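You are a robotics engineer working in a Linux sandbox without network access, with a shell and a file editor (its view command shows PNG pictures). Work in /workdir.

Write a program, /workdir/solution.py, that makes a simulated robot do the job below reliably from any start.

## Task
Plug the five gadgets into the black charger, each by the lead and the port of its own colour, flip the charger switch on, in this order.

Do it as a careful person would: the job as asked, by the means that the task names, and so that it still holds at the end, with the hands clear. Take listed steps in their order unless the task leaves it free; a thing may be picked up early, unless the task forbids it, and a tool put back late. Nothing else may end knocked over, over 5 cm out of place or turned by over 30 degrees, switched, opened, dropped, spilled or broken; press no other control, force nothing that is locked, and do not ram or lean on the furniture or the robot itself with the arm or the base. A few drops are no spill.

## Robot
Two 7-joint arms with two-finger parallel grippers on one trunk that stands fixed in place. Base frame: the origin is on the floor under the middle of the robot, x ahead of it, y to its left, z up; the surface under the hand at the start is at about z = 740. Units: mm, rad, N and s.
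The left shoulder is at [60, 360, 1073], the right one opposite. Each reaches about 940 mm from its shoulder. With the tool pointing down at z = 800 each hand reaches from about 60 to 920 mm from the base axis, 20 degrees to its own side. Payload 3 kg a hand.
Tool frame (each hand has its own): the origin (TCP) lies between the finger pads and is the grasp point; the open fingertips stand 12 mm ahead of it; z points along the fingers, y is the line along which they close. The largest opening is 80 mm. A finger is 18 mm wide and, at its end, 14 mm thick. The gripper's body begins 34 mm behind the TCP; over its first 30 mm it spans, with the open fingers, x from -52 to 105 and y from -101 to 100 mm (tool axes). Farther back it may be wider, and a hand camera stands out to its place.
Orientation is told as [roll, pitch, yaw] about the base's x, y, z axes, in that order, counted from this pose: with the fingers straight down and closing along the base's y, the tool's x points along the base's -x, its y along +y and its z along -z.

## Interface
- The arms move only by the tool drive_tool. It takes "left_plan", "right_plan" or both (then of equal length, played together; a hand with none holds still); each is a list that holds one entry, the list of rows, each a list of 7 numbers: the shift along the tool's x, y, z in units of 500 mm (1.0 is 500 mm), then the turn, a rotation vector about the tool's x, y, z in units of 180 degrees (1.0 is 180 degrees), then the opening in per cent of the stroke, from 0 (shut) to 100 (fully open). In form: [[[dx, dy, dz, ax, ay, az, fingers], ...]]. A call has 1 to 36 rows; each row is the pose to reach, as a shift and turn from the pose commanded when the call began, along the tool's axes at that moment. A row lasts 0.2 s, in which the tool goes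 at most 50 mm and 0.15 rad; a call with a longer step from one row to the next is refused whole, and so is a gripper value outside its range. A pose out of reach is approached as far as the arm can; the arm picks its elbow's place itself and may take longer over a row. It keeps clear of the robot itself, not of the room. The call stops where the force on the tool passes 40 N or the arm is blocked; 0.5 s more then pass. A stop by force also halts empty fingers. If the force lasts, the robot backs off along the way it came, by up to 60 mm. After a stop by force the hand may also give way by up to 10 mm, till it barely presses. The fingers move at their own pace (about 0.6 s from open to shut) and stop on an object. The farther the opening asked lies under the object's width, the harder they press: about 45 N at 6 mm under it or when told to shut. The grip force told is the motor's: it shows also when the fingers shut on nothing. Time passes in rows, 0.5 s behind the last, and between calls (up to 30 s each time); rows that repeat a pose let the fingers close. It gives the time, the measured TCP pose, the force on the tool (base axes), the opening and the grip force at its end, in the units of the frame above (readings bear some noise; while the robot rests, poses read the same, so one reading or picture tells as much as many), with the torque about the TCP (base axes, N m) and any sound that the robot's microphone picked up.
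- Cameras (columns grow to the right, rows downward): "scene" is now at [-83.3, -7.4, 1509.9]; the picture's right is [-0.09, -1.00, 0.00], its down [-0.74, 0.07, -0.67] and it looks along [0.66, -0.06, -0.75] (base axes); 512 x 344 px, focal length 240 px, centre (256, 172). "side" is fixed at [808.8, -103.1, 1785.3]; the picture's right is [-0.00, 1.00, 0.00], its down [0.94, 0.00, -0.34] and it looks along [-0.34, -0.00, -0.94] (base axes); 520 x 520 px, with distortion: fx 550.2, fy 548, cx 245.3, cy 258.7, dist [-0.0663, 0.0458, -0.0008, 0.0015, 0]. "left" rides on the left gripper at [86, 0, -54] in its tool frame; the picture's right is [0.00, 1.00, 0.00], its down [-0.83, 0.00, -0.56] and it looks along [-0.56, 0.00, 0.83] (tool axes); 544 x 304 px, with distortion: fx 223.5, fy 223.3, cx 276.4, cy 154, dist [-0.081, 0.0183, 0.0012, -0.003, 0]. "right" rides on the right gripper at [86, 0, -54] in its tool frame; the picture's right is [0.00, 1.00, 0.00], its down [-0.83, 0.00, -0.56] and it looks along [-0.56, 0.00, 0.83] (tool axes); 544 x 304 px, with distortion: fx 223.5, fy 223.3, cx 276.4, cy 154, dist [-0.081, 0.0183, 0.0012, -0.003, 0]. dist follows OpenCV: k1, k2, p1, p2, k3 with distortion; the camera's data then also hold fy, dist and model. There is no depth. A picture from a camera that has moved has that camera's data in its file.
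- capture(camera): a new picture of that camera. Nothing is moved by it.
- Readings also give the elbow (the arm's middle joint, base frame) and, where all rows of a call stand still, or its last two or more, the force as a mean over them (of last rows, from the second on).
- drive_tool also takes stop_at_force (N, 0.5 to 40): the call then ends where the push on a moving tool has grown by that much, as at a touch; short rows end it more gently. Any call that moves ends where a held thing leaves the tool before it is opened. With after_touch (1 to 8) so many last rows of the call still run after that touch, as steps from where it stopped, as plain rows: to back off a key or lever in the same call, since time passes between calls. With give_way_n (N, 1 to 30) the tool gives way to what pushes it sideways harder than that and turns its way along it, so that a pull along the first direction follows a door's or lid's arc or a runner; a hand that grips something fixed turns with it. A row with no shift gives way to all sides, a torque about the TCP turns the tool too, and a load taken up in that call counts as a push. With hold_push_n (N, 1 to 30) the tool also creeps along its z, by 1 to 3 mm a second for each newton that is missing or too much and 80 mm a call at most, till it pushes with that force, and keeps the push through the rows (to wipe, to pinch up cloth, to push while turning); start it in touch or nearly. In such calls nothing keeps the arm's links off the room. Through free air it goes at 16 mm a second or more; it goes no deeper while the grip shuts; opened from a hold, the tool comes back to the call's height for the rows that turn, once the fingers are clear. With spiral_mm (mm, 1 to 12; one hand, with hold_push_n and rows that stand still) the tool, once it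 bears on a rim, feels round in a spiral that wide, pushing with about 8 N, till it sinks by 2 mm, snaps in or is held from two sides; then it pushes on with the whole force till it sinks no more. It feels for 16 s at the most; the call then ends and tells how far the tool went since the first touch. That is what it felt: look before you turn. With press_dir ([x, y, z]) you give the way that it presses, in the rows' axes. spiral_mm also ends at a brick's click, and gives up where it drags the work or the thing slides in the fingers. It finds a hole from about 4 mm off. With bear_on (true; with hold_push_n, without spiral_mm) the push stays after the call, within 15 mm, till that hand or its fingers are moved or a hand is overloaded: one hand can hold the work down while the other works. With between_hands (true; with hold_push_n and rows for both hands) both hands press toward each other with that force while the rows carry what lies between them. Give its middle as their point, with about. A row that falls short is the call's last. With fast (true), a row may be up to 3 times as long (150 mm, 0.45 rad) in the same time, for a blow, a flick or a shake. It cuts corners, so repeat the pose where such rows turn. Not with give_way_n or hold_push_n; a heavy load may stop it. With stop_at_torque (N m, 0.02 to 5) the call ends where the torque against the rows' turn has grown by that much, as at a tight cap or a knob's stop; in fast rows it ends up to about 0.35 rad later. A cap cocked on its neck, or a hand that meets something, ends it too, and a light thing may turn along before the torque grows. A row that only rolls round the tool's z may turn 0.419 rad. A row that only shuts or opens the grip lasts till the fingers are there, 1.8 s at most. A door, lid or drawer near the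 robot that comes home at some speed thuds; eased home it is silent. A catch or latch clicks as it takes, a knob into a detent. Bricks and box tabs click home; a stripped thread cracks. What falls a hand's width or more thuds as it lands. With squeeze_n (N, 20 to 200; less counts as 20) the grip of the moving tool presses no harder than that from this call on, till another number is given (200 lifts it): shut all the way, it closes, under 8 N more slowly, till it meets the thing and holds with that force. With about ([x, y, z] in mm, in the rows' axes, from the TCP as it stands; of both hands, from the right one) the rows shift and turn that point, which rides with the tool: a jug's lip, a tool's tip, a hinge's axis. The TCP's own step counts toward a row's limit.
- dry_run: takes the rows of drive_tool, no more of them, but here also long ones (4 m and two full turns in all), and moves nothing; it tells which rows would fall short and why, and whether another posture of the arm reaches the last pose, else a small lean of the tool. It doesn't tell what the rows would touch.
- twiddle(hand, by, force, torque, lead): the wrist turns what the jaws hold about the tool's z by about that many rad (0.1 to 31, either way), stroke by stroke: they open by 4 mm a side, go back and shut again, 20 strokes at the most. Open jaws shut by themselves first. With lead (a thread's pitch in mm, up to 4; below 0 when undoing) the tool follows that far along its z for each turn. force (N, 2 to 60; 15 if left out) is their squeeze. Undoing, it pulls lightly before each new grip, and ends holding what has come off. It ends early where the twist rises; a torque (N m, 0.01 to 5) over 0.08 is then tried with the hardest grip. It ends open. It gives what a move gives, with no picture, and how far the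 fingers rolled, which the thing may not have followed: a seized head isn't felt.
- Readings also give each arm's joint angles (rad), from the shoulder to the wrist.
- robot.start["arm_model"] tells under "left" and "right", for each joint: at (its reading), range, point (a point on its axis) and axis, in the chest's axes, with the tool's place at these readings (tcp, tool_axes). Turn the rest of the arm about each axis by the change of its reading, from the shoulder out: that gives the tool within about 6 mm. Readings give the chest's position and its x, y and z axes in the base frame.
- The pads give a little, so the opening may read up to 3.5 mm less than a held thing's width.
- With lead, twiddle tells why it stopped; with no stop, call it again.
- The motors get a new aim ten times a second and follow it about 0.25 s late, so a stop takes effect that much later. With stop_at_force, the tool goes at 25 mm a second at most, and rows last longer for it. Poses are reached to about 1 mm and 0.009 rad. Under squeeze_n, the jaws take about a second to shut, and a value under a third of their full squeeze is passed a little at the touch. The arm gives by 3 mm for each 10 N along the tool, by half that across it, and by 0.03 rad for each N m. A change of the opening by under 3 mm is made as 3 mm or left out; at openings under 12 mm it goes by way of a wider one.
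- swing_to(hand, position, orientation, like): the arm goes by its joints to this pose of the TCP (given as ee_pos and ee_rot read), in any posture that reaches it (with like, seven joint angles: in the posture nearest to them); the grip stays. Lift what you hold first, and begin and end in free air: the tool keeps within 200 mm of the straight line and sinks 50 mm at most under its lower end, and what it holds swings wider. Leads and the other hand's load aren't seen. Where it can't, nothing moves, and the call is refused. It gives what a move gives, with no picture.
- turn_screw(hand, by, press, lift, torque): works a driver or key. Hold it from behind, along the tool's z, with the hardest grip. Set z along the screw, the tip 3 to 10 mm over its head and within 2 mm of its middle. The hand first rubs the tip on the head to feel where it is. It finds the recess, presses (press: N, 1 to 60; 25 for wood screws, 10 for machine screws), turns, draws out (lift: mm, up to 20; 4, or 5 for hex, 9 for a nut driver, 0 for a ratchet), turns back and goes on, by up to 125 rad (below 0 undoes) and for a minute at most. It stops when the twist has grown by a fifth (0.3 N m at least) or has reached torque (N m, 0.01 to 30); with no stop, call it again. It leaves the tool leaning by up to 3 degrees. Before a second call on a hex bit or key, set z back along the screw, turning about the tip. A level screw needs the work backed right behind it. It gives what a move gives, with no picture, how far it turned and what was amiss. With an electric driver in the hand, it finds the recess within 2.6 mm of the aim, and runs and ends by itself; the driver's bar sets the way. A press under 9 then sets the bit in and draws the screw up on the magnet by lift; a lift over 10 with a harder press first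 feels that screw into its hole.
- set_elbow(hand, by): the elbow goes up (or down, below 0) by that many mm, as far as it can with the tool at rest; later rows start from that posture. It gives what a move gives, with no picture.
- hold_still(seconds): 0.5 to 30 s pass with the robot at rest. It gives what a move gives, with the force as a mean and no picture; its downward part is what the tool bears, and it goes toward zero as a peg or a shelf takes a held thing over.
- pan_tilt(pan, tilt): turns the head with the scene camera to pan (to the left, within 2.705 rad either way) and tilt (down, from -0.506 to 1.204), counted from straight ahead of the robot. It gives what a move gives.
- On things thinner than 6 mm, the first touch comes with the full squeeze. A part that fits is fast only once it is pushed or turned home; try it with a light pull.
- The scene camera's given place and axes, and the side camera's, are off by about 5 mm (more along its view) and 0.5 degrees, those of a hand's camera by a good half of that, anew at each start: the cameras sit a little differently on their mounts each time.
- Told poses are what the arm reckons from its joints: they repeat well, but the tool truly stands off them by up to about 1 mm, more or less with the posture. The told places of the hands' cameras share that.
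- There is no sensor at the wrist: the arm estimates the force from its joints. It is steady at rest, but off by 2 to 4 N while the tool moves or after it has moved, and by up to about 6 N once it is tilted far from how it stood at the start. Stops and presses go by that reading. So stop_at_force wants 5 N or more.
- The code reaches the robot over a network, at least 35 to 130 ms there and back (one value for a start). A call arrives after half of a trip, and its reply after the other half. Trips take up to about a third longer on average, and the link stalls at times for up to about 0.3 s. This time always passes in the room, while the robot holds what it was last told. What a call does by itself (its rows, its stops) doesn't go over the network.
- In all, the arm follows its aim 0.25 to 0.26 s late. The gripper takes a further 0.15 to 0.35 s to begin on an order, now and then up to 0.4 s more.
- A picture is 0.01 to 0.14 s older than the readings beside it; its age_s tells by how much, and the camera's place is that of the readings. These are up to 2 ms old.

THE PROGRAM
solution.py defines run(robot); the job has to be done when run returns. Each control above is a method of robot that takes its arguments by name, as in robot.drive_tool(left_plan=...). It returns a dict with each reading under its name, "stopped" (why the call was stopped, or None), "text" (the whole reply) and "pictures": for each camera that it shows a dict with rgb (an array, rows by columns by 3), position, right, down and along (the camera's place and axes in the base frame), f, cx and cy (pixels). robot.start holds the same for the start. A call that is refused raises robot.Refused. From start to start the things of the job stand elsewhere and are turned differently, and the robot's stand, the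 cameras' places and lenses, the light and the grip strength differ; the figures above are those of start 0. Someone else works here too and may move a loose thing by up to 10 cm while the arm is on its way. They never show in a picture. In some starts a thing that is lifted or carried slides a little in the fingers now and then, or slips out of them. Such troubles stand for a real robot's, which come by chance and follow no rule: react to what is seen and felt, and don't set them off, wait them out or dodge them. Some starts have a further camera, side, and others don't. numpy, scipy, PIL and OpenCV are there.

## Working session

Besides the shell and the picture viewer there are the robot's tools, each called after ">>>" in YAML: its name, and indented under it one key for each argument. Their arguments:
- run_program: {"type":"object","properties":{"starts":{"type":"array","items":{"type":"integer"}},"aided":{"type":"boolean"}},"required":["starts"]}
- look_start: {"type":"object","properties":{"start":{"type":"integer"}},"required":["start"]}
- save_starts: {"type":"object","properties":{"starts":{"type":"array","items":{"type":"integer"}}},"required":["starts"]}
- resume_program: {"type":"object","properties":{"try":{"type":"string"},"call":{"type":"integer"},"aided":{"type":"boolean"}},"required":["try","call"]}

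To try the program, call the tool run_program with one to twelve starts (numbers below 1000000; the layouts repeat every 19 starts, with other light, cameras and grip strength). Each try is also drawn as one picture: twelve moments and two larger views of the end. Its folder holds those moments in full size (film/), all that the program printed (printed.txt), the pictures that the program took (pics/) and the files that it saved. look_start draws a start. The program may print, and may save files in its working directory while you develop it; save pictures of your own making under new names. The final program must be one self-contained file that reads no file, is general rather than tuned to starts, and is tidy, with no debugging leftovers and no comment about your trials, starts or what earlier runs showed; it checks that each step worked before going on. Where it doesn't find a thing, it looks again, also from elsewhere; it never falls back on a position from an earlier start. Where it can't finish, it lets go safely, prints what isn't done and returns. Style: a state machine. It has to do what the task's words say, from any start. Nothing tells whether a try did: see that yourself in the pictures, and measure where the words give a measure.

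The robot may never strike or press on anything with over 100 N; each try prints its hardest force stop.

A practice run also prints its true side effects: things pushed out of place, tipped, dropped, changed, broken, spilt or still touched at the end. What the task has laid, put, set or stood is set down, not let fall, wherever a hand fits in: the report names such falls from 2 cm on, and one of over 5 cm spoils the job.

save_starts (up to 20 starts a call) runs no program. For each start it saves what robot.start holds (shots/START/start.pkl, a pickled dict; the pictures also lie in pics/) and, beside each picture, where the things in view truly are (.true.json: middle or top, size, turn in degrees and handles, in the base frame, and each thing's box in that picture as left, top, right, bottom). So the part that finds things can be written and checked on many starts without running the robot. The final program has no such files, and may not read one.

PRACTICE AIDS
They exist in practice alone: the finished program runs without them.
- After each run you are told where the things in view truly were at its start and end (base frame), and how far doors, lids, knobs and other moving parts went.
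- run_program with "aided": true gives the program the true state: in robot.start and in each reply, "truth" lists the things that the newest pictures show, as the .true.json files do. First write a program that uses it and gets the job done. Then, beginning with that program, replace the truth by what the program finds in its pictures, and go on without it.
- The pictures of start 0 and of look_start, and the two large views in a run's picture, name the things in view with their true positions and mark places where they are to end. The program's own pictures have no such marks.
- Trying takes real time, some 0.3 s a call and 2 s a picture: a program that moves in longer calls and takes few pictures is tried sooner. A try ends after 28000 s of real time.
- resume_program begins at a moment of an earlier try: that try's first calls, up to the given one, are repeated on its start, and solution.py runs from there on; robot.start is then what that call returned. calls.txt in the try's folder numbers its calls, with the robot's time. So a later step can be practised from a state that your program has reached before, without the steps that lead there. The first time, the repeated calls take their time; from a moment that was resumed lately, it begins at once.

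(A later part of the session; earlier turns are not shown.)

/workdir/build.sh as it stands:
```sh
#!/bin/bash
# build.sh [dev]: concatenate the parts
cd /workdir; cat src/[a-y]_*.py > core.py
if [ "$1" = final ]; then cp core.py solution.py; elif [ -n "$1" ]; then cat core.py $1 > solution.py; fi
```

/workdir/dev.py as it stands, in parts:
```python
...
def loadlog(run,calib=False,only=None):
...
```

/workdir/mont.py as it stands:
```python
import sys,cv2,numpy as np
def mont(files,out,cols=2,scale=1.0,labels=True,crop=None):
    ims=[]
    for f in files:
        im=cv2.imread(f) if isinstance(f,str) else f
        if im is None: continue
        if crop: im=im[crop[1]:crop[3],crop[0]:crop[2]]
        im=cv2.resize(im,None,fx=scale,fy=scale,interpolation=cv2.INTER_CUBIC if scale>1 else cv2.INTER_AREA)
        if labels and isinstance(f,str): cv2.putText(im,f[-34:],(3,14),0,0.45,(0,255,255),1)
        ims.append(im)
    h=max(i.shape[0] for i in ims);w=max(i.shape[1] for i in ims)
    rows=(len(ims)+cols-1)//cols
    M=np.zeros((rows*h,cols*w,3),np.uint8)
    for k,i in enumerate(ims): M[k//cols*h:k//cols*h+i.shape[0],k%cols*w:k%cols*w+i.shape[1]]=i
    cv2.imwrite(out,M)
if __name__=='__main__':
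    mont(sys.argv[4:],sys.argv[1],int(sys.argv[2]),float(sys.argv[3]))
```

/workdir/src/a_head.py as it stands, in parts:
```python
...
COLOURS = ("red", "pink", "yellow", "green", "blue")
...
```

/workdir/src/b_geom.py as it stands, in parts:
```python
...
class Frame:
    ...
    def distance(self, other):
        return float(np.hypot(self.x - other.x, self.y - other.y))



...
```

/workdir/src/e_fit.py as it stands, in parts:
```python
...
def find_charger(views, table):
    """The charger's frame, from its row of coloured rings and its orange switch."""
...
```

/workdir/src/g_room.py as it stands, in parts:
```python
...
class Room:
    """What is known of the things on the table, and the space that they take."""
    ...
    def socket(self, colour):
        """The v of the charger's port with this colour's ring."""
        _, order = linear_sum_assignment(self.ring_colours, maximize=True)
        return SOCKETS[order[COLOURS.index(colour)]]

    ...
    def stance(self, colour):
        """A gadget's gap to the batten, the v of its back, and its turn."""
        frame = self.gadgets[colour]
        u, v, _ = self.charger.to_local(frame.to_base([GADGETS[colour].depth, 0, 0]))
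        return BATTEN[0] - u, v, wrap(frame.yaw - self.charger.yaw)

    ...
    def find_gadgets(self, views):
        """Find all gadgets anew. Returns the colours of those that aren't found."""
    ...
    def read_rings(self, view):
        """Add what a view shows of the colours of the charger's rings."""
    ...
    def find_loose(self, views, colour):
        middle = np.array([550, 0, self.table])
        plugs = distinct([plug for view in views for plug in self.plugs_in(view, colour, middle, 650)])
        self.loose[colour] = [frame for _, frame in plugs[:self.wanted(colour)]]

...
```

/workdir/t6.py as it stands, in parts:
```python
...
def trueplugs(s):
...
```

```bash
cd /workdir; cat src/d_view.py src/e_fit.py
```

```text
# --------------------------------------------------------------------------- pictures

# Hue window and the saturations at which a pixel counts as none and as all of the colour.
PAINT = {
    "red": (-9, 8, 0.20, 0.55),
    "pink": (-62, -8, 0.09, 0.32),
    "yellow": (39, 85, 0.22, 0.60),
    "green": (98, 168, 0.14, 0.42),
    "blue": (208, 233, 0.26, 0.46),
    "orange": (17, 30, 0.50, 0.68),
}


def told_place(picture):
    axes = np.column_stack([picture["right"], picture["down"], picture["along"]])
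    return np.array(picture["position"], float), Rotation.from_matrix(axes).as_matrix()


class Camera:
    """Lens, colour cast and mounting of a hand camera, from a picture taken at rest."""
    MARGIN = np.array([24, 12])

    def __init__(self, picture, tool):
        origin, axes = told_place(picture)
        self.tool = (tool.position - origin) @ axes, axes.T @ tool.rotation
        lens = np.array([[picture["f"], 0, picture["cx"]],
                         [0, picture.get("fy", picture["f"]), picture["cy"]], [0, 0, 1]], float)
        ideal = lens.copy()
        ideal[:2, 2] += self.MARGIN
        size = np.array(picture["rgb"].shape[1::-1])
        self.focal, self.centre = np.diag(ideal)[:2], ideal[:2, 2]
        self.maps = cv2.initUndistortRectifyMap(
            lens, np.array(picture.get("dist", np.zeros(5)), float), None, ideal,
            tuple(map(int, size + 2 * self.MARGIN)), cv2.CV_32FC1)
        self.inside = np.all([(m > 1) & (m < n - 2) for m, n in zip(self.maps, size)], axis=0)
        self.mount = np.zeros(6)
        pixels = picture["rgb"].reshape(-1, 3).astype(np.float32)
        top = pixels.max(axis=1)
        grey = pixels[(pixels.min(axis=1) > 0.7 * top) & (top > 60) & (top < 245)]
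        self.cast = (np.median(grey / grey.mean(axis=1, keepdims=True), axis=0)
                     if len(grey) > 500 else np.ones(3, np.float32))


class View:
    """An undistorted, white-balanced picture, and where it was taken from."""

    def __init__(self, camera, picture, opening):
        self.camera, self.opening = camera, opening
        self.rgb = cv2.remap(picture["rgb"].astype(np.float32), *camera.maps,
                             cv2.INTER_CUBIC).clip(0, 255) / camera.cast
        self.told = origin, axes = told_place(picture)
        self.tool = origin + axes @ camera.tool[0], axes @ camera.tool[1]
        self.remount(camera.mount)

    def remount(self, mount):
        origin, axes = self.told
        self.origin = origin + axes @ mount[:3]
        self.axes = axes @ Rotation.from_rotvec(mount[3:], degrees=True).as_matrix()

    def from_tool(self, points):
        return np.asarray(points, float) @ self.tool[1].T + self.tool[0]

    def depth(self, points):
        return (np.asarray(points) - self.origin) @ self.axes[:, 2]

    def project(self, points):
        local = (np.asarray(points) - self.origin) @ self.axes
        return (local[..., :2] / np.maximum(local[..., 2:], 3.0) * self.camera.focal
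                + self.camera.centre)

    def hit(self, pixels, point, normal=UP):
        """Where the rays through the pixels meet a plane."""
        flat = (np.asarray(pixels, float) - self.camera.centre) / self.camera.focal
        rays = flat @ self.axes[:, :2].T + self.axes[:, 2]
        return self.origin + rays * (((point - self.origin) @ normal) / (rays @ normal))[..., None]

    def sample(self, image, points):
        """Values of a map of this view at points in space; zero outside the picture."""
        points = np.asarray(points)
        pixels = self.project(points).astype(np.float32)
        pixels[self.depth(points) < 5] = -9
        values = cv2.remap(image.astype(np.float32, copy=False),
                           pixels.reshape(-1, pixels.shape[-2], 2), None, cv2.INTER_LINEAR)
        return values.reshape(points.shape[:-1] + image.shape[2:])

    def outline(self, corners):
        return cv2.convexHull(self.project(corners).astype(np.float32))[:, 0]

    def cover(self, solids, grow=0):
        """Mask of the pixels that convex solids cover."""
        mask = np.zeros(self.rgb.shape[:2], np.uint8)
        for corners in solids:
            if self.depth(corners).max() > 5:
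                cv2.fillConvexPoly(mask, self.outline(corners).clip(-9e3, 9e3).round()
                                   .astype(np.int32), 1)
        return cv2.dilate(mask, np.ones((2 * grow + 1,) * 2, np.uint8)) > 0

    @cached_property
    def clear(self):
        """Mask of the pixels that show the room rather than the hand's own fingers."""
        fingers = [self.from_tool(corners) for corners in finger_solids(self.opening)]
        return self.camera.inside & ~self.cover(fingers, grow=1)

    @cached_property
    def paint(self):
        """For each colour, how much of each pixel it fills."""
        hue, saturation, value = cv2.split(
            cv2.cvtColor(cv2.GaussianBlur(self.rgb, (0, 0), 0.6), cv2.COLOR_RGB2HSV))
        hue = (hue + 90) % 360 - 90
        lit = ramp(value, 18, 32)
        return {name: (ramp(hue, low - 2, low + 2) * ramp(hue, high + 2, high - 2)
                       * ramp(saturation, none, full) * lit).astype(np.float32)
                for name, (low, high, none, full) in PAINT.items()}

    @cached_property
    def any_paint(self):
        return np.max([self.paint[colour] for colour in COLOURS], axis=0)

    def foreign(self, colour):
        """Mask of the pixels on or next to a lead or gadget of another colour."""
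        others = np.max([self.paint[c] for c in COLOURS if c != colour], axis=0)
        solid = cv2.morphologyEx((others > 0.6).astype(np.uint8), cv2.MORPH_OPEN, np.ones((2, 2)))
        return (cv2.dilate(solid, np.ones((3, 3))) > 0) & (self.paint[colour] < 0.7)


def strongest_rise(profiles, steps):
    """Place and steepness of the strongest rise in each row of profiles."""
    slope = np.gradient(cv2.GaussianBlur(profiles, (9, 1), 1.2), axis=1)
    rows, peak = np.arange(len(slope)), slope[:, 1:-1].argmax(axis=1) + 1
    before, top, after = (slope[rows, peak + k] for k in (-1, 0, 1))
    shift = np.clip(0.5 * (after - before) / np.maximum(2 * top - before - after, 1e-6), -1, 1)
    return steps[peak] + shift * (steps[1] - steps[0]), top


def profiles(image, pixels, normals, steps):
    """Values of a picture along lines through the pixels."""
    at = (pixels[:, None] + normals[:, None] * steps[:, None]).astype(np.float32)
    return cv2.remap(image.astype(np.float32, copy=False), at, None, cv2.INTER_LINEAR)


def pad_edges(view):
    """Points on the edges of the dark finger pads, and the edges' normals in the picture."""
    half, (front, rear, depth, wide) = view.opening / 2, PAD
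    points, along, outward = [], [], []
    for side, share in itertools.product((-1, 1), np.linspace(0.25, 0.8, 6)):
        y = side * (half + share * depth)
        points += [(wide, y, front), (-wide, y, rear),
                   (wide, side * (half + depth), rear + share * (front - rear))]
        along += [(0, 1, 0), (0, 1, 0), (0, 0, 1)]
        outward += [(0, 0, 1), (0, 0, -1), (0, side, 0)]
    pixels, along, outward = (view.project(view.from_tool(np.add(points, step)))
                              for step in (0, along, outward))
    normals = (along - pixels)[:, ::-1] * [1, -1]
    normals /= np.linalg.norm(normals, axis=1, keepdims=True)
    normals *= np.sign(np.sum(normals * (outward - pixels), axis=1))[:, None]
    return view.from_tool(points), normals


def calibrate(views):
    """Find how a hand camera truly sits from where it sees its own pads. True if it fits."""
    shifts = np.array(list(itertools.product(range(-10, 11), range(-10, 11), range(-14, 15, 2))))
    contrast, edges = 0, []
    for view in views:
        view.remount(np.zeros(6))
        points, normals = pad_edges(view)
        grey = np.sqrt(view.rgb.mean(axis=2))
        pixels = view.project(points - (shifts @ view.axes.T)[:, None]).astype(np.float32)
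        outside, inside = (cv2.remap(grey, (pixels + step * normals).astype(np.float32), None,
                                     cv2.INTER_LINEAR) for step in (2, -2))
        contrast = contrast + (outside - inside).clip(-3, 3).sum(axis=1)
        edges.append((view, points, normals, grey))
    found, steps = [], np.arange(-5, 5.1, 0.5)
    for view, points, normals, grey in edges:
        pixels = view.project(points - view.axes @ shifts[np.argmax(contrast)])
        offset, steepness = strongest_rise(profiles(grey, pixels, normals, steps), steps)
        found.append((view, points, pixels + normals * offset[:, None], normals, steepness > 0.15))

    def misfit(guess):
        errors = []
        for view, points, pixels, normals, good in found:
            view.remount(guess[:6])
            errors.append((np.sum((pixels - view.project(points)) * normals, axis=1)
                           - guess[6])[good])
        return np.concatenate(errors)

    spread = np.array([3, 3, 4, 0.06, 0.06, 0.15, 0.5])
    fit = least_squares(lambda guess: np.r_[misfit(guess), 0.5 * guess / spread], np.zeros(7),
                        loss="soft_l1", f_scale=0.5)
    good = np.sum(np.abs(misfit(fit.x)) < 0.8) > 0.7 * len(points) * len(views)
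    if good:
        views[0].camera.mount = fit.x[:6]
    for view in views:
        view.remount(view.camera.mount)
    return good


def fit_ring(view, centre, yaw, signal, search=8.0):
    """Centre of the port ring near a point of an upright face, or None if none shows there.

    The signal is a map of the view in which the ring is brighter than the face.
    """
    normal, side = heading(yaw), heading(yaw + 90)
    sight = centre - view.origin
    if sight @ normal < 0.3 * np.linalg.norm(sight) or view.depth(centre) < 20:
        return None
    inner, outer = RING
    reach = np.arange(-search - 16, search + 16.1, 0.5)
    plane = centre + reach[None, :, None] * side + reach[:, None, None] * UP
    radius = np.hypot(*np.meshgrid(*[np.arange(-16, 16.1, 0.5)] * 2))
    pattern = ramp(radius, inner - 1, inner + 1) * ramp(radius, outer + 1, outer - 1)
    match = cv2.matchTemplate(view.sample(signal, plane), pattern.astype(np.float32),
                              cv2.TM_CCOEFF_NORMED)
    _, likeness, _, (column, row) = cv2.minMaxLoc(match)
    if likeness < 0.45:
        return None
    centre = plane[row + 32, column + 32]
    angles = np.linspace(0, 2 * np.pi, 40, endpoint=False)
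    spokes = np.column_stack([np.cos(angles), np.sin(angles)])
    steps = np.arange(-2.5, 2.6, 0.25)
    for _ in range(2):
        rows, offsets, strengths = [], [], []
        for edge, sense in ((inner, 1), (outer, -1)):
            line = centre + (spokes @ [side, UP])[:, None] * (edge + steps)[:, None]
            offset, strength = strongest_rise(sense * view.sample(signal, line), steps)
            rows.append(np.column_stack([spokes, np.tile([sense > 0, sense < 0], (40, 1))]))
            offsets.append(offset)
            strengths.append(strength / max(np.percentile(strength, 70), 1e-6)
                             * (view.sample(view.clear, line).min(axis=1) > 0.5))
        rows, offsets = np.vstack(rows), np.concatenate(offsets)
        strong = np.concatenate(strengths) > 0.4
        weight = strong * 1.0
        for _ in range(5):
            shift = np.linalg.lstsq(rows * weight[:, None], offsets * weight, rcond=None)[0]
            error = rows @ shift - offsets
            weight = strong / np.hypot(1, error / 0.3) ** 2
        centre = centre + shift[:2] @ [side, UP]
    on_circle = np.mean(strong & (np.abs(error) < 0.7))
    return centre if on_circle > 0.5 and abs(shift[3]) < 1.5 else None



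def trace_outline(view, frame, solids, colour, screen, reach):
    """Points on a model's outline, the pixels at which its colour ends there, the outline's
    normals in the picture, and whether an end was found."""
    points, normals = [], []
    for corners in solids:
        if view.depth(frame.to_base(corners)).min() < 15:
            continue
        pixels = view.project(frame.to_base(corners))
        hull = cv2.convexHull(pixels.astype(np.float32), returnPoints=False)[:, 0]
        others = view.cover([frame.to_base(c) for c in solids if c is not corners], 1)
        for a, b in zip(hull, np.roll(hull, -1)):
            edge = pixels[b] - pixels[a]
            length = np.linalg.norm(edge)
            count = min(int(length / 1.5), 14)
            normal = edge[::-1] * [1, -1] / max(length, 1e-6)
            for share in (np.arange(count) + 0.5) / max(count, 1):
                column, row = (pixels[a] + share * edge).round().astype(int)
                if (0 <= row < others.shape[0] and 0 <= column < others.shape[1]
                        and not others[row, column] and not screen[row, column]):
                    points.append(corners[a] + share * (corners[b] - corners[a]))
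                    normals.append(normal)
    if len(points) < 4:
        return None
    points, normals = np.array(points), np.array(normals)
    pixels = view.project(frame.to_base(points))
    span = 2.5 + reach * view.camera.focal[0] / view.depth(frame.origin)
    steps = np.arange(-span, span + 0.1, 0.5)
    offset, steepness = strongest_rise(
        -profiles(view.paint[colour], pixels, normals, steps), steps)
    return points, pixels + normals * offset[:, None], normals, steepness > 0.04


def fit_outline(views, frame, solids, colour, screens, reaches=(8, 4, 2, 1)):
    """Shift and turn a model on the table till its outline lies on the edges of its colour.

    Screens are masks of what stands in the way in each view. Returns the frame and the share
    of the outline that is confirmed.
    """
    for reach in reaches:
        traces = [(view, trace) for view, screen in zip(views, screens)
                  if (trace := trace_outline(view, frame, solids, colour, screen, reach))]
        if not traces:
            return frame, 0.0
        found = np.concatenate([trace[3] for _, trace in traces])

        def misfit(guess):
            return np.concatenate([
                np.sum((view.project(guess.to_base(points)) - pixels) * normals, axis=1)
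                for view, (points, pixels, normals, _) in traces])

        error = misfit(frame)
        slopes = np.column_stack([misfit(frame.shifted(*step)) - error for step in np.eye(3)]
                                 + [np.ones(len(error))])
        weight = found * 1.0
        for _ in range(6):
            rows = slopes * weight[:, None]
            step = np.linalg.solve(rows.T @ slopes + np.diag([0.02, 0.02, 0.02, 10]),
                                   -rows.T @ error)
            weight = found / (1 + ((error + slopes @ step) / 0.7) ** 2)
        frame = frame.shifted(*step[:3])
    return frame, float(np.mean(found & (np.abs(error + slopes @ step) < 1.2)))


def find_charger(views, table):
    """The charger's frame, from its row of coloured rings and its orange switch."""
    places = grid(np.arange(400, 1000, 2), np.arange(-500, 500, 2), [table])[:, :, 0]
    spokes = [np.cos(a) * heading(90) + np.sin(a) * UP for a in np.arange(6) * np.pi / 3]
    rings = switch = 0
    for view in views:
        paint = view.any_paint * view.clear
        on, off = (np.mean([view.sample(paint, places + PORT_HEIGHT * UP + radius * spoke)
                            for spoke in spokes], axis=0) for radius in (9, 17))
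        hole = view.sample(paint, places + PORT_HEIGHT * UP)
        rings = rings + np.maximum(on - off - 0.5 * hole, 0) ** 2
        switch = switch + view.sample(view.paint["orange"] * view.clear, places + SWITCH)
    row = sum(np.roll(np.sqrt(rings), int(v / 2), axis=1) for v in SOCKETS)
    rough = Frame.at(places.reshape(-1, 3)[np.argmax(cv2.blur(row, (3, 3)) ** 2
                                                     * cv2.blur(switch, (9, 9)))], 0)
    frame = fit_rings(views, rough, SOCKETS, True, spread=(10, 10, 0.1, 2))
    return frame and replace(frame, z=table)


def fit_rings(views, frame, places, bright, spread):
    """Move a frame (within a spread of u, v, z and yaw) so that the rings at these places of
    its face lie where they are seen. None unless they show in two views."""
    seen = []
    for view, v in itertools.product(views, places):
        signal = view.rgb.max(axis=2) if bright else view.rgb.min(axis=2)
        centre = fit_ring(view, frame.to_base([0, v, PORT_HEIGHT]), frame.yaw, signal, 9)
        if centre is not None:
            seen.append((view, v, view.project(centre)))
    if len({view for view, _, _ in seen}) < 2:
        return None

    def moved(step):
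        return Frame.at(frame.to_base(step[:3]), frame.yaw + step[3])

    def misfit(step):
        return np.concatenate([view.project(moved(step).to_base([0, v, PORT_HEIGHT])) - pixel
                               for view, v, pixel in seen] + [0.4 * step / spread])

    return moved(least_squares(misfit, np.zeros(4), loss="soft_l1", f_scale=0.5).x)


def oriented_template():
    """Points around a plug, and weights that tell where its colour should and shouldn't be."""
    length = np.linspace(-11, 11, 7)
    parts = ((length, (-3.5, 0, 3.5), 1.0), (length, (-11, 11), -0.7),
             ((20, 24, 28), (-4, 0, 4), -0.5), ((-17, -20, -23, -26), (0,), 0.3),
             ((-22, -27), (-8, 8), -0.2))
    points = [grid(u, v, [PLUG_AXIS]).reshape(-1, 3) for u, v, _ in parts]
    weights = [np.full(len(p), part[2] / len(p)) for p, part in zip(points, parts)]
    return np.vstack(points), np.concatenate(weights)


def find_plugs(view, colour, screen, centre, radius):
    """Plugs of a colour that lie within a radius of a point of the table, as (score, frame)."""
    reach = np.arange(-radius, radius, 1.5)
    points = centre + grid(reach, reach, [PLUG_AXIS])[:, :, 0]
    sight = points - view.origin
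    steep = np.linalg.norm(sight[..., :2], axis=2) < -1.5 * sight[..., 2]
    paint = view.paint[colour] * ~screen
    thick = cv2.blur(view.sample(paint, points) * steep, (7, 7))
    thick -= cv2.blur(thick, (31, 31))
    paint = np.where(view.foreign(colour) | screen, np.maximum(paint, 0.4), paint)
    template, weights = oriented_template()
    offsets = grid(np.arange(-12, 13, 2), (-2, 0, 2), [0]).reshape(-1, 1, 3)
    found = []
    for _ in range(6):
        row, column = np.unravel_index(np.argmax(thick), thick.shape)
        if thick[row, column] < 0.35:
            break
        cv2.circle(thick, (int(column), int(row)), 9, 0, -1)
        frames = [Frame.at(points[row, column] - PLUG_AXIS * UP, yaw) for yaw in range(0, 360, 8)]
        scores = view.sample(paint, [f.to_base(template + offsets) for f in frames]) @ weights
        turn, shift = np.unravel_index(np.argmax(scores), scores.shape)
        if scores[turn, shift] < 0.55:
            continue
        frame, confirmed = fit_outline(
            [view], frames[turn].shifted(*offsets[shift, 0, :2]), [PLUG_BODY, PLUG_TAIL], colour,
            [screen | view.foreign(colour)], (2, 1, 0.5))
        found.append((scores[turn, shift] * confirmed, replace(frame, yaw=wrap(frame.yaw))))
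    return distinct(found)


def distinct(plugs):
    """The best of the (score, frame) pairs that lie at each place, the best first."""
    kept = []
    for score, frame in sorted(plugs, key=lambda plug: -plug[0]):
        if all(frame.distance(other) > 11 and (abs(other.to_local(frame.origin)[1]) > 8
                                               or frame.distance(other) > 30)
               for _, other in kept):
            kept.append((score, frame))
    return kept
```

```bash
cd /workdir; cat src/f_arm.py src/g_room.py; cat hook.py d1.py dev.py
```

```text
# --------------------------------------------------------------------------- arms

FINGERS_DOWN = np.diag([-1.0, 1.0, -1.0])
SHOULDER, REACH = np.array([60.0, 360.0, 1073.0]), 716.0


@dataclass(frozen=True)
class Pose:
    """A place of the tool. Its camera is behind it, seen along the yaw; with a lean, the
    fingers point forward as well as down, and with a roll to the left."""
    x: float
    y: float
    z: float
    yaw: float = 0.0
    lean: float = 0.0
    roll: float = 0.0

    @classmethod
    def at(cls, point, yaw=0.0, lean=0.0, roll=0.0):
        return cls(*map(float, point), float(yaw), float(lean), float(roll))

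    @cached_property
    def position(self):
        return np.array([self.x, self.y, self.z])

    @cached_property
    def rotation(self):
        return Rotation.from_euler("ZYX", [self.yaw, -self.lean, self.roll],
                                   degrees=True).as_matrix() @ FINGERS_DOWN

    def moved(self, shift):
        return Pose.at(self.position + shift, self.yaw, self.lean, self.roll)

    def at_least(self, height):
        return replace(self, z=max(self.z, height))


def between(poses, step, turn):
    """Poses along a path, at most a step and a turn apart, without the first."""
    path = []
    for start, end in zip(poses, poses[1:]):
        first, change = np.array(astuple(start)), np.subtract(astuple(end), astuple(start))
        count = int(np.ceil(max(np.linalg.norm(change[:3]) / step,
                                np.abs(change[3:]).sum() / turn, 1e-6)))
        path += [Pose(*(first + change * (k + 1) / count)) for k in range(count)]
    return path


@lru_cache
def hand_points(opening):
    """The hand's surface in the tool frame: first the fingers, then all the rest."""
    fingers = np.vstack([np.vstack([corners, (corners[:8] + corners[8:]) / 2])
                         for corners in finger_solids(opening)])
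    camera = [(x, y, z) for y in (-14, 0, 14) for x, z in (
        (96, -47), (77, -60), (108, -66), (89, -79), (86, -53), (102, -56), (70, -71), (70, -85),
        (55, -77), (55, -91), (40, -83), (40, -97))]
    return fingers, np.vstack([surface((-21, 21, -101, 101, -100, -34)), camera,
                               surface((-31, 31, -96, 96, -165, -100), 16),
                               surface((-52, -30, -18, 18, -81, -45))])


class Arm:
    """One arm, moved to poses in the base frame."""

    def __init__(self, robot, hand):
        self.robot, self.hand = robot, hand
        self.side = 1 if hand == "left" else -1
        self.shoulder = SHOULDER * [1, self.side, 1]
        self.reading = robot.start
        self.aim = Pose(0, 0, 0)
        self.aim = self.measured
        self.opening = self.width
        self.camera = Camera(robot.start["pictures"][hand], self.aim)

    def read(self, name):
        return np.array(self.reading[f"{self.hand}_{name}"], float)

    @property
    def measured(self):
        roll, pitch, yaw = np.degrees(self.read("ee_rot"))
        return Pose.at(self.read("ee_pos"), self.aim.yaw + wrap(yaw - self.aim.yaw), -pitch, roll)

    @property
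    def width(self):
        return float(self.read("grip_width"))

    @property
    def force(self):
        return self.read("contact_force")

    def azimuth(self, pose):
        return np.degrees(np.arctan2(pose.y - self.shoulder[1], pose.x - self.shoulder[0]))

    def wound(self, pose):
        """The pose with its yaw counted within the wrist's range."""
        middle = self.azimuth(pose) - 61 * self.side
        return replace(pose, yaw=middle + wrap(pose.yaw - middle))

    def wrist(self, pose):
        axis = pose.rotation[:, 2]
        flange = pose.position - 207 * axis
        inward = self.shoulder - flange
        inward -= axis * (inward @ axis)
        return flange + 88 * inward / np.linalg.norm(inward)

    def strain(self, pose):
        """How near a pose is to the end of the arm's or the wrist's range; over 1 is beyond."""
        turn = abs(wrap(pose.yaw - self.azimuth(pose) + 61 * self.side))
        return max(np.linalg.norm(self.wrist(pose) - self.shoulder) / REACH, turn / 160)

    def balls(self, pose, opening, fingers=True):
        """Centres and radii of balls that outline the hand, the wrist and the forearm."""
        tips, rest = hand_points(round(opening))
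        points = (np.vstack([tips, rest]) if fingers else rest) @ pose.rotation.T + pose.position
        wrist = self.wrist(pose)
        forearm = self.shoulder + 250 * UP - wrist
        thick = ([pose.position - back * pose.rotation[:, 2] for back in (140, 175, 210)]
                 + [wrist + length * forearm / np.linalg.norm(forearm) for length in (0, 60, 130)])
        return np.vstack([points, thick]), np.r_[np.zeros(len(points)), 50, 55, 55, 70, 70, 70]

    def plan(self, path):
        axes = self.aim.rotation
        return {f"{self.hand}_plan": [[
            [*map(float, (pose.position - self.aim.position) @ axes / 500),
             *map(float, Rotation.from_matrix(axes.T @ pose.rotation).as_rotvec() / np.pi),
             float(np.clip(self.opening / 0.8, 0, 100))] for pose in path]]}

    def reaches(self, *poses):
        """Whether the arm could follow a path from where it is."""
        path = between((self.aim,) + poses, 250, 40)
        try:
            return "fall short" not in self.robot.dry_run(**self.plan(path))["text"]
        except self.robot.Refused:
            return False

    def move(self, *poses, opening=None, step=45.0, rest=0, **options):
        """Follow a path and rest for some rows. False if the arm is stopped or falls short."""
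        if opening is not None:
            self.opening = opening
        path = between((self.aim,) + poses, step, min(8.0, step / 3))
        path += [poses[-1] if poses else self.aim] * rest
        for first in range(0, len(path), 22):
            part = path[first:first + 22]
            self.reading = self.robot.drive_tool(**self.plan(part), **options)
            self.aim = part[-1]
            if self.reading["stopped"] or self.lag > 14:
                self.aim = self.measured
                return False
        return True

    @property
    def lag(self):
        return float(np.linalg.norm(self.aim.position - self.measured.position))

    def settle(self):
        """Take up what is left between the aim and the measured pose, in free air."""
        goal = self.aim
        for _ in range(3):
            self.aim = self.measured
            if np.linalg.norm(goal.position - self.aim.position) < 0.35:
                break
            self.move(goal, rest=2)
        self.aim = goal

    def grip(self, opening, **options):
        """Open or shut the fingers and wait for them."""
        self.move(opening=opening, rest=6, **options)

    def look(self):
        picture = self.robot.capture(camera=self.hand)["pictures"][self.hand]
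        return View(self.camera, picture, self.width)


# --------------------------------------------------------------------------- the room

@dataclass(frozen=True)
class Port:
    colour: str
    on_charger: bool

    def __str__(self):
        return f"the {self.colour} " + ("port of the charger" if self.on_charger else "gadget")


PORTS = [Port(colour, on_charger) for colour in COLOURS for on_charger in (True, False)]


class Room:
    """What is known of the things on the table, and the space that they take."""

    def __init__(self):
        self.table = 740.0
        self.charger = None
        self.gadgets = {}
        self.ring_colours = np.zeros((len(COLOURS), len(SOCKETS)))
        self.loose = {colour: [] for colour in COLOURS}
        self.plugged = set()
        self.overviews = []

    def things(self):
        things = {colour: (frame, GADGETS[colour].boxes) for colour, frame in self.gadgets.items()}
        if self.charger:
            things.update(charger=(self.charger, CHARGER), batten=(self.charger, (BATTEN,)))
        return things

    def socket(self, colour):
        """The v of the charger's port with this colour's ring."""
        _, order = linear_sum_assignment(self.ring_colours, maximize=True)
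        return SOCKETS[order[COLOURS.index(colour)]]

    def frame(self, port):
        if port.on_charger:
            return self.charger.shifted(dv=self.socket(port.colour))
        return self.gadgets[port.colour]

    def seat(self, port):
        """The frame of a plug that is home in a port."""
        frame = self.frame(port)
        return Frame.at(frame.to_base([-PLUG_HALF, 0, PORT_HEIGHT - PLUG_AXIS]), frame.yaw)

    def slot(self, colour, v, gap=0.0):
        """The frame of a gadget that stands with its back to the batten."""
        return self.charger.shifted(BATTEN[0] - GADGETS[colour].depth - gap, v)

    def stance(self, colour):
        """A gadget's gap to the batten, the v of its back, and its turn."""
        frame = self.gadgets[colour]
        u, v, _ = self.charger.to_local(frame.to_base([GADGETS[colour].depth, 0, 0]))
        return BATTEN[0] - u, v, wrap(frame.yaw - self.charger.yaw)

    def is_backed(self, colour, slack=1.0):
        gap, v, turn = self.stance(colour)
        return (-8 < gap < 3 * slack and abs(turn) < 1.6 * slack and abs(v) < BATTEN[3] - 15
                and abs(v - self.socket(colour)) < GADGETS[colour].lead + 20)

    def clearance(self, points, radii=0.0, without=()):
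        """How far balls stay from the nearest thing; below zero if they are in it."""
        radii = np.broadcast_to(radii, len(points))
        low = points[:, 2] - radii < self.table + 250
        points, radii, least = points[low], radii[low], 30.0
        for name, (frame, boxes) in self.things().items():
            if name in without:
                continue
            local, limits = frame.to_local(points), np.reshape(boxes, (-1, 3, 2))
            near = (np.maximum(limits[..., 0].min(axis=0) - local, local - limits[..., 1].max(axis=0))
                    .max(axis=1) - radii < least)
            if near.any():
                out = np.maximum(limits[:, None, :, 0] - local[near],
                                 local[near] - limits[:, None, :, 1])
                distance = np.linalg.norm(out.clip(0), axis=2) + out.max(axis=2).clip(None, 0)
                least = min(least, float((distance - radii[near]).min()))
        return least

    def hand_clearance(self, arm, poses, opening, without=(), fingers=True):
        path = poses[:1] + between(poses, 20, 10)
        points, radii = map(np.concatenate, zip(*[arm.balls(pose, opening, fingers)
                                                  for pose in path]))
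        return self.clearance(points, radii, without)

    def gadget_clearance(self, colour, frames, without=()):
        path = between([Pose.at(frame.origin, frame.yaw) for frame in frames], 8, 5)
        points = [Frame.at(pose.position, pose.yaw).to_base(GADGETS[colour].points)
                  for pose in path]
        return self.clearance(np.vstack(points), without=(colour, *without))

    def screen(self, view, point=None, without=()):
        """Mask of what the fingers and the things cover; with a point, only of those things
        that may stand in front of it."""
        solids = []
        for name, (frame, boxes) in self.things().items():
            for limits in boxes[name in without:]:
                if point is not None and name not in without:
                    ends = frame.to_local([view.origin, point])[:, :2]
                    if ((ends < limits[0:4:2]).all(axis=0) | (ends > limits[1:4:2]).all(axis=0)).any():
                        continue
                if limits[1] > 0 or point is None:
                    solids.append(frame.to_base(box(*limits)))
        return view.cover(solids, grow=1) | ~view.clear

    def fit_gadget(self, views, colour, frame, reaches=(10, 5, 2, 1)):
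        """Fit a gadget from a guess. Keeps the fit, and returns the share that is confirmed."""
        self.gadgets[colour] = frame
        middle = frame.to_base([GADGETS[colour].depth / 2, 0, 0])
        screens = [self.screen(view, middle, (colour,)) for view in views]
        self.gadgets[colour], confirmed = fit_outline(views, frame, [GADGETS[colour].base], colour,
                                                      screens, reaches)
        return confirmed

    def find_gadgets(self, views):
        """Find all gadgets anew. Returns the colours of those that aren't found."""
        places = grid(np.arange(350, 1080, 6), np.arange(-700, 700, 6), [self.table])[:, :, 0]
        for colour in COLOURS:
            votes, looks = 0, 1
            for view, height in itertools.product(views, (12, 40)):
                paint = cv2.morphologyEx(view.paint[colour], cv2.MORPH_OPEN, np.ones((4, 4)))
                votes = votes + view.sample(paint * view.clear, places + height * UP)
                looks = looks + view.sample(view.clear, places + height * UP)
            middle = places.reshape(-1, 3)[np.argmax(cv2.blur(votes / looks, (9, 9)))]
            self.gadgets[colour] = Frame.at(middle, 0).shifted(-GADGETS[colour].depth / 2)
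        missing = []
        for colour in COLOURS:
            half, fits = GADGETS[colour].depth / 2, []
            for guess in [self.gadgets[colour].shifted(half, 0, turn).shifted(-half)
                          for turn in (-28, 0, 28)]:
                self.fit_gadget(views, colour, guess, (14, 8, 4))
                fits.append((self.fit_gadget(views, colour, self.gadgets[colour], (3, 1.5)),
                             self.gadgets[colour]))
            confirmed, self.gadgets[colour] = max(fits, key=lambda fit: fit[0])
            if confirmed < 0.35:
                missing.append(colour)
        return missing

    def read_rings(self, view):
        """Add what a view shows of the colours of the charger's rings."""
        angles = np.linspace(0, 2 * np.pi, 12, endpoint=False)
        ring = np.column_stack([0 * angles, 9 * np.cos(angles), 9 * np.sin(angles) + PORT_HEIGHT])
        points = self.charger.to_base(ring + np.outer(SOCKETS, [0, 1, 0])[:, None])
        if self.charger.to_local(view.origin)[0] < -80:
            shown = ~self.screen(view, self.charger.origin, ("charger",))
            self.ring_colours += [view.sample(view.paint[colour] * shown, points).mean(axis=1)
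                                  for colour in COLOURS]

    def plugs_in(self, view, colour, centre, radius):
        """The plugs that lie on the table near a point, as (score, frame)."""
        seated = [self.seat(port).to_base(box(-30, 14, -10, 10, -3, 15)) for port in self.plugged]
        screen = self.screen(view) | view.cover(seated)
        return [(score, frame) for score, frame in find_plugs(view, colour, screen, centre, radius)
                if score > 0.55]

    def wanted(self, colour):
        """How many plugs of a colour are still to go in."""
        return 2 - sum(port.colour == colour for port in self.plugged)

    def find_loose(self, views, colour):
        middle = np.array([550, 0, self.table])
        plugs = distinct([plug for view in views for plug in self.plugs_in(view, colour, middle, 650)])
        self.loose[colour] = [frame for _, frame in plugs[:self.wanted(colour)]]

    def cords(self, points):
        """How much of any lead lay at these points when they were last seen from above."""
        amount = np.full(np.shape(points)[:-1], 0.15)
        for view in self.overviews[-8:]:
            sight = points - view.origin
            seen = ((view.sample(view.clear, points) > 0.9)
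                    & (np.linalg.norm(sight[..., :2], axis=-1) < -1.3 * sight[..., 2]))
            amount[seen] = view.sample(view.any_paint, points)[seen]
        return amount


import pickle, time
LOG = []
_look = Arm.look
def look(self):
    v = _look(self)
    P = self.robot.last_picture
    LOG.append(dict(hand=self.hand, n=self.robot.n, tool=v.tool, opening=v.opening, mount=self.camera.mount.copy(), t=self.reading['t'],
                    pic={k: x for k, x in P.items() if k != 'rgb'}, png=cv2.imencode('.png', P['rgb'])[1].tobytes(), note=NOTE[0]))
    return v
NOTE = ['']
Arm.look = look
class Spy:
    def __init__(s, r):
        s.r = r; s.n = 0; s.start = r.start; s.Refused = r.Refused; s.calls = []
    def __getattr__(s, name):
        f = getattr(s.r, name)
        def g(**kw):
            s.n += 1
            out = f(**kw)
            if name == 'capture': s.last_picture = out['pictures'][kw['camera']]
            s.calls.append((s.n, name, kw, {k: x for k, x in out.items() if k != 'pictures'}))
            return out
        return g
def dump(spy, extra=None):
    pickle.dump(dict(views=LOG, calls=spy.calls, start={k: x for k, x in spy.start.items() if k != 'pictures'},
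                     pics={h: spy.start['pictures'][h] for h in HANDS}, extra=extra), open('log.pkl', 'wb'))


import pickle, time
LOG = []
_look = Arm.look
def look(self):
    v = _look(self)
    P = self.robot.last_picture
    LOG.append(dict(hand=self.hand, n=self.robot.n, tool=v.tool, opening=v.opening, mount=self.camera.mount.copy(), t=self.reading['t'],
                    pic={k: x for k, x in P.items() if k != 'rgb'}, png=cv2.imencode('.png', P['rgb'])[1].tobytes(), note=NOTE[0]))
    return v
NOTE = ['']
Arm.look = look
class Spy:
    def __init__(s, r):
        s.r = r; s.n = 0; s.start = r.start; s.Refused = r.Refused; s.calls = []
    def __getattr__(s, name):
        f = getattr(s.r, name)
        def g(**kw):
            s.n += 1
            out = f(**kw)
            if name == 'capture': s.last_picture = out['pictures'][kw['camera']]
            s.calls.append((s.n, name, kw, {k: x for k, x in out.items() if k != 'pictures'}))
            return out
        return g
def dump(spy, extra=None):
    pickle.dump(dict(views=LOG, calls=spy.calls, start={k: x for k, x in spy.start.items() if k != 'pictures'},
                     pics={h: spy.start['pictures'][h] for h in HANDS}, extra=extra), open('log.pkl', 'wb'))
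def run(robot):
    spy=Spy(robot); arms=[Arm(spy,h) for h in HANDS]
    for a in arms: print(a.move(Pose(330,a.side*520,1060),opening=80),end=' ')
    for a in arms:
        s=a.side
        for p in (Pose(560,s*380,1010),Pose(720,s*260,1030,0,-15),Pose(560,s*250,1030,0,-35),Pose(580,s*30,1010)):
            print(a.move(p,rest=1),round(a.lag,1),end=' '); a.look()
        a.move(Pose(330,a.side*520,1060))
    dump(spy)
import pickle,glob,numpy as np,cv2,json,time
from scipy.spatial.transform import Rotation as Rot
import core; from core import *
from mont import mont
def startcam(S,P,h):
    r,p,y=np.degrees(S[h+'_ee_rot']); return Camera(P,Pose.at(S[h+'_ee_pos'],y,-p,r))
def pngviews(run,s,h):
    S=pickle.load(open(f'shots/{s}/start.pkl','rb')); c=startcam(S,S['pictures'][h],h); out=[]
    for f in sorted(glob.glob(f'{run}/pics/*_{h}.png')):
        J=json.load(open(f[:-4]+'.json')); J['rgb']=cv2.imread(f)[...,::-1].copy(); out.append(View(c,J,80))
    return out
def bgr(v): return (v.rgb*v.camera.cast).clip(0,255).astype(np.uint8)[...,::-1].copy()
def truth(s):
    T={}
    for f in glob.glob(f'shots/{s%19}/pics/*.true.json'):
        for t in json.load(open(f))['things']: T[t['name'],tuple(t['centre'])]=t
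    return list(T.values())
def loadlog(run,calib=False,only=None):
    L=pickle.load(open((run if run.startswith('runs') else glob.glob(f'runs/{run}')[0])+'/log.pkl','rb'))
    cams={h:startcam(L['start'],L['pics'][h],h) for h in HANDS}; V=[]
    for r in L['views']:
        cams[r['hand']].mount=r['mount']
    for i,r in enumerate(L['views']):
        if only and not only(i,r): continue
        P=dict(r['pic'],rgb=cv2.imdecode(np.frombuffer(r['png'],np.uint8),1))
        v=View(cams[r['hand']],P,r['opening']); v.hand=r['hand']; v.n=r['n']; v.i=i; v.note=r['note']; V.append(v)
    if calib:
        L['ok']=[bool(calibrate([v for v in V if v.hand==h][:4])) for h in HANDS]
    L['V']=V; return L
np.set_printoptions(precision=2,suppress=True,linewidth=170)
```

View /workdir/start0/pics/000_side.png

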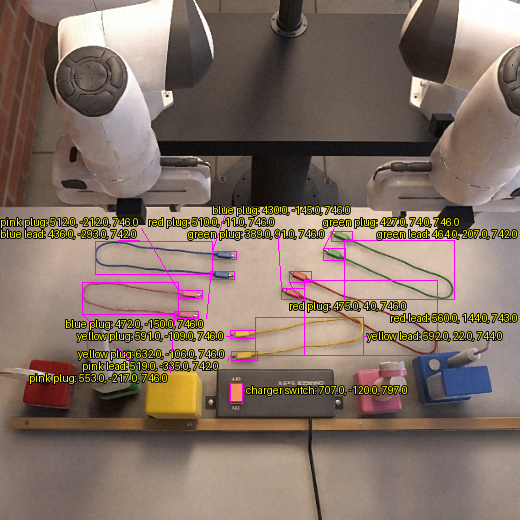

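```bash
cd /workdir; ls v | head -80; ls runs; cat mont.py show.py t4.py t6.py; cat runs/004_start0/calls.txt | cut -c1-260 | head -60
```

```text
a.png
b.png
c.png
002_start0
003_start0
004_start0
005_start1
006_start0
008_start28
008_start3
008_start31
008_start7
009_start114
009_start115
009_start116
009_start117
009_start118
009_start119
009_start120
009_start121
009_start122
009_start123
import sys,cv2,numpy as np
def mont(files,out,cols=2,scale=1.0,labels=True,crop=None):
    ims=[]
    for f in files:
        im=cv2.imread(f) if isinstance(f,str) else f
        if im is None: continue
        if crop: im=im[crop[1]:crop[3],crop[0]:crop[2]]
        im=cv2.resize(im,None,fx=scale,fy=scale,interpolation=cv2.INTER_CUBIC if scale>1 else cv2.INTER_AREA)
        if labels and isinstance(f,str): cv2.putText(im,f[-34:],(3,14),0,0.45,(0,255,255),1)
        ims.append(im)
    h=max(i.shape[0] for i in ims);w=max(i.shape[1] for i in ims)
    rows=(len(ims)+cols-1)//cols
    M=np.zeros((rows*h,cols*w,3),np.uint8)
    for k,i in enumerate(ims): M[k//cols*h:k//cols*h+i.shape[0],k%cols*w:k%cols*w+i.shape[1]]=i
    cv2.imwrite(out,M)
if __name__=='__main__':
    mont(sys.argv[4:],sys.argv[1],int(sys.argv[2]),float(sys.argv[3]))
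import sys,glob,cv2
from mont import mont
def show(run,a=0,b=999,cols=3,scale=1.0,cam=''):
    fs=[f for f in sorted(glob.glob(f'runs/{run}*/pics/*.png'),key=lambda f:int(f.split('/')[-1].split('_')[0])) if a<=int(f.split('/')[-1].split('_')[0])<=b and cam in f.split('/')[-1]]
    ims=[]
    for f in fs:
        im=cv2.imread(f)
        if 'left' in f or 'right' in f: im=im[::-1,::-1].copy()
        else: im=cv2.resize(im,(int(im.shape[1]*304/im.shape[0]),304),interpolation=cv2.INTER_AREA)
        cv2.putText(im,f.split('/')[-1][:-4],(3,14),0,0.5,(0,255,255),1); ims.append(im)
    mont(ims,'v/a.png',cols,scale); print(len(fs))
if __name__=='__main__':
    a=sys.argv; show(a[1],int(a[2]),int(a[3]),int(a[4]) if len(a)>4 else 3,float(a[5]) if len(a)>5 else 1,a[6] if len(a)>6 else '')
from dev import *
import time
def screens(views,colour,frame,others):
    out=[]
    for v in views:
        sol=[frame.to_base(box(*b)) for b in GADGETS[colour].upper if b[1]>0]
        d=np.linalg.norm((frame.to_base([35,0,0])-v.origin)[:2])
        for c,f in others.items():
            if c!=colour and np.linalg.norm((f.to_base([35,0,0])-v.origin)[:2])<d: sol+=[f.to_base(box(*b)) for b in GADGETS[c].boxes]
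        out.append(v.cover(sol,1)|~v.clear)
    return out
def guess(views,c,table=740):
    xs,ys=np.meshgrid(np.arange(400,1050,6.),np.arange(-650,650,6.))
    tot=0;n=0
    for v in views:
        m=cv2.morphologyEx(v.paint[c],cv2.MORPH_OPEN,np.ones((4,4)))*v.clear
        for z in (12,42):
            P=np.dstack([xs,ys,np.full_like(xs,table+z)])
            tot=tot+v.sample(m,P); n=n+v.sample(v.clear,P)
    sc=cv2.blur(tot/(n+1),(9,9)); k=np.argmax(sc)
    return np.array([xs.flat[k],ys.flat[k],table]),sc.flat[k]
def allg(views):
    G={}; info={}
    for c in COLOURS:
        p,sc=guess(views,c); G[c]=Frame.at(p,0).shifted(-GADGETS[c].depth/2); info[c]=[sc]
    for c in COLOURS:
        d=GADGETS[c].depth/2
        fits=[]
        for yaw in (-25,0,25):
            f=G[c].shifted(d,0,yaw).shifted(-d)
            fits.append(fit_outline(views,f,[GADGETS[c].base],c,screens(views,c,f,G),(14,8,4,2)))
        G[c],q=max(fits,key=lambda t:t[1]); info[c]+=[q,[round(f[0].yaw) for f in fits]]
    return G,info
def draw(views,G):
    ims=[]
    for v in views:
        im=bgr(v)
        for c,f in G.items():
            for s in [GADGETS[c].base]+[box(*b) for b in GADGETS[c].upper]:
                if v.depth(f.to_base(s)).min()>15: cv2.polylines(im,[(v.outline(f.to_base(s))*16).astype(np.int32)],True,(255,255,0),1,cv2.LINE_AA,4)
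        ims.append(im)
    return ims
if __name__=='__main__':
  ims=[]
  for s in (3,7,28,31):
    V=survey(s)
    for h in HANDS:
        calibrate(V[h][:3])
        for v in V[h]: v.remount(v.camera.mount)
    views=[V[h][k] for h in HANDS for k in (3,4,5)]
    t=time.time(); G,info=allg(views); print(s,time.time()-t)
    for c in G: print('  ',c,G[c].origin,round(G[c].yaw,1),np.round(info[c][:2],2),info[c][2])
    ims+=draw([views[0],views[3],views[4]],G)
  mont(ims,'v/a.png',3,0.95)
from dev import *
from t4 import *
def trueplugs(s):
    T=truth(s); out={}
    for c in COLOURS:
        lead=[t for t in T if t['name']==c+' lead']; out[c]=[]
        for t in T:
            if t['name']==c+' plug':
                p=np.array(t['centre']); C=np.array(lead[0]['corners']); q=C[np.argmin(np.linalg.norm(C-p,axis=1))]
                out[c].append(Frame(p[0],p[1],740,np.degrees(np.arctan2(*(p-q)[1::-1]))))
    return out
if __name__=='__main__':
 for s in (3,7,28,31):
    V=survey(s)
    for h in HANDS:
        calibrate(V[h][:3])
        for v in V[h]: v.remount(v.camera.mount)
    views=[V[h][k] for h in HANDS for k in (3,4,5)]
    G,_=allg(views); t=time.time(); ch=find_charger(views,740); sw=[t for t in truth(s) if 'switch' in t['name']][0]['centre']
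    print(s,'charger',ch.to_base(SWITCH)-sw,round(ch.yaw,2),round(time.time()-t,2)); TP=trueplugs(s); t=time.time()
    for c in COLOURS:
        L=[]
        for v in [V[h][k] for h in HANDS for k in (2,5)]:
            sc=v.cover([f.to_base(box(*b)) for g,f in G.items() for b in GADGETS[g].boxes]+[ch.to_base(box(*b)) for b in CHARGER],2)|~v.clear
            for q,f in find_plugs(v,c,sc,np.array([550,0,740.]),600):
                g=min(TP[c],key=f.distance); L.append((TP[c].index(g),round(q,2),*np.round(g.to_local(f.origin)[:2]).astype(int).tolist(),round(wrap(f.yaw-g.yaw))))
        print('  ',c,sorted(L))
    print(time.time()-t)
1 1.6 s drive_tool
2 5.4 s drive_tool
3 5.5 s capture
4 6.5 s drive_tool
5 6.6 s capture
6 8.2 s drive_tool
7 9.0 s drive_tool
8 9.1 s capture
9 11.3 s drive_tool
10 11.4 s capture
11 12.4 s drive_tool
12 12.5 s capture
13 16.1 s drive_tool
14 16.2 s capture
15 19.2 s drive_tool
16 19.3 s capture
17 20.3 s drive_tool
18 20.4 s capture
19 20.4 s capture
20 20.6 s capture
21 21.4 s drive_tool
22 21.4 s capture
23 21.8 s capture
24 22.9 s drive_tool
25 24.1 s drive_tool
26 25.3 s drive_tool
27 26.6 s drive_tool
28 27.8 s drive_tool
29 29.0 s drive_tool
30 30.2 s drive_tool
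31 31.4 s drive_tool
32 32.6 s drive_tool
33 32.7 s capture
34 32.8 s capture
```

```bash
cd /workdir; ./build.sh; cat > t10.py <<'E'
from dev import *
from t6 import trueplugs
import sys,pickle
def room_of(s):
    L=loadlog(f'runs/009_start{s}',calib=True); V=L['V']
    R=Room(); t=time.time()
    top=[V[k] for k in (1,2,3,5,6,7)]
    R.charger=find_charger(top,740); miss=R.find_gadgets(top)
    for v in V: R.read_rings(v)
    R.overviews=[V[k] for k in (0,4,3,7)]
    for c in COLOURS: R.find_loose(R.overviews,c)
    return R,L,miss,time.time()-t
if __name__=='__main__':
  for s in range(114,124):
    R,L,miss,t=room_of(s); TP=trueplugs(s)
    print(s,L['ok'],miss,round(t,1),[int(R.socket(c)) for c in COLOURS],{c:np.round(R.stance(c)).astype(int).tolist() for c in COLOURS})
    print('    ',[(c[0],[ (round(min(f.distance(g) for g in TP[c]))) for f in R.loose[c]]) for c in COLOURS])
E
python t10.py
```

```text
114 [True, True] [] 4.6 [-38, 76, 38, -76, 0] {'red': [21, -416, -6], 'pink': [11, 189, 5], 'yellow': [2, -175, -1], 'green': [42, -279, 14], 'blue': [28, 311, 5]}
     [('r', [1]), ('p', [1, 1]), ('y', [1, 2]), ('g', []), ('b', [1])]
115 [True, True] [] 4.1 [-38, 76, 38, -76, 0] {'red': [36, -417, -9], 'pink': [14, 181, 1], 'yellow': [92, -76, -5], 'green': [9, -269, 5], 'blue': [37, 298, 15]}
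     [('r', [1, 0]), ('p', [1, 4]), ('y', [1, 1]), ('g', []), ('b', [4])]
116 [True, True] [] 4.8 [-38, 76, 38, -76, 0] {'red': [23, -416, -3], 'pink': [16, 180, -1], 'yellow': [89, -177, -25], 'green': [31, -288, -10], 'blue': [39, 299, 18]}
     [('r', [1, 1]), ('p', [1, 1]), ('y', [2, 2]), ('g', [2]), ('b', [1])]
117 [True, True] [] 4.7 [-38, 76, 38, -76, 0] {'red': [31, -401, 6], 'pink': [57, 177, 4], 'yellow': [-129, -64, -12], 'green': [16, -284, 11], 'blue': [49, 283, 4]}
     [('r', [0]), ('p', [2, 1]), ('y', [1, 1]), ('g', []), ('b', [2])]
118 [True, True] [] 4.3 [-38, 76, 38, -76, 0] {'red': [10, -390, -4], 'pink': [28, 183, -4], 'yellow': [38, -164, 7], 'green': [26, -274, -4], 'blue': [21, 288, 2]}
     [('r', [2, 1]), ('p', [2, 2]), ('y', [2, 1]), ('g', []), ('b', [])]
119 [True, True] [] 3.6 [-38, 76, 38, -76, 0] {'red': [16, -403, 3], 'pink': [45, 195, 27], 'yellow': [77, -144, 15], 'green': [15, -281, -1], 'blue': [11, 313, 8]}
     [('r', []), ('p', [3, 3]), ('y', [2, 1]), ('g', []), ('b', [4])]
120 [True, True] [] 4.5 [-38, 76, 38, -76, 0] {'red': [5, -407, 0], 'pink': [55, 179, 3], 'yellow': [3, -174, 0], 'green': [44, -305, -7], 'blue': [17, 290, -1]}
     [('r', [2, 2]), ('p', [1, 0]), ('y', [1, 1]), ('g', [2, 3]), ('b', [0, 0])]
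121 [True, True] [] 4.2 [-38, 76, 38, -76, 0] {'red': [-133, -308, -8], 'pink': [64, 170, -1], 'yellow': [68, -164, 12], 'green': [23, -271, 13], 'blue': [16, 282, 5]}
     [('r', [3, 0]), ('p', [3, 3]), ('y', [0, 3]), ('g', [1]), ('b', [2, 2])]
122 [True, True] [] 4.4 [-38, 76, 38, -76, 0] {'red': [12, -421, -6], 'pink': [41, 184, 21], 'yellow': [16, -176, -5], 'green': [53, -278, -5], 'blue': [43, 316, 20]}
     [('r', [2, 2]), ('p', [2, 2]), ('y', [2, 1]), ('g', [2]), ('b', [1, 5])]
123 [True, True] [] 4.9 [-38, 76, 38, -76, 0] {'red': [2, -414, 4], 'pink': [44, 158, 0], 'yellow': [41, -172, 0], 'green': [46, -285, 6], 'blue': [45, 280, 4]}
     [('r', [1, 1]), ('p', [3, 0]), ('y', [1, 1]), ('g', [2]), ('b', [1, 0])]
```

```bash
cd /workdir; python - <<'E'
import cv2,glob
from mont import mont
fs=[]
for s in range(19):
    f=glob.glob(f'shots/{s}/pics/*scene.png')[0]
    im=cv2.imread(f)[40:260,60:470]; cv2.putText(im,str(s),(3,14),0,0.5,(0,255,255),1); fs.append(im)
mont(fs,'v/a.png',4,1.0)
E
```

```text
(no output)
```

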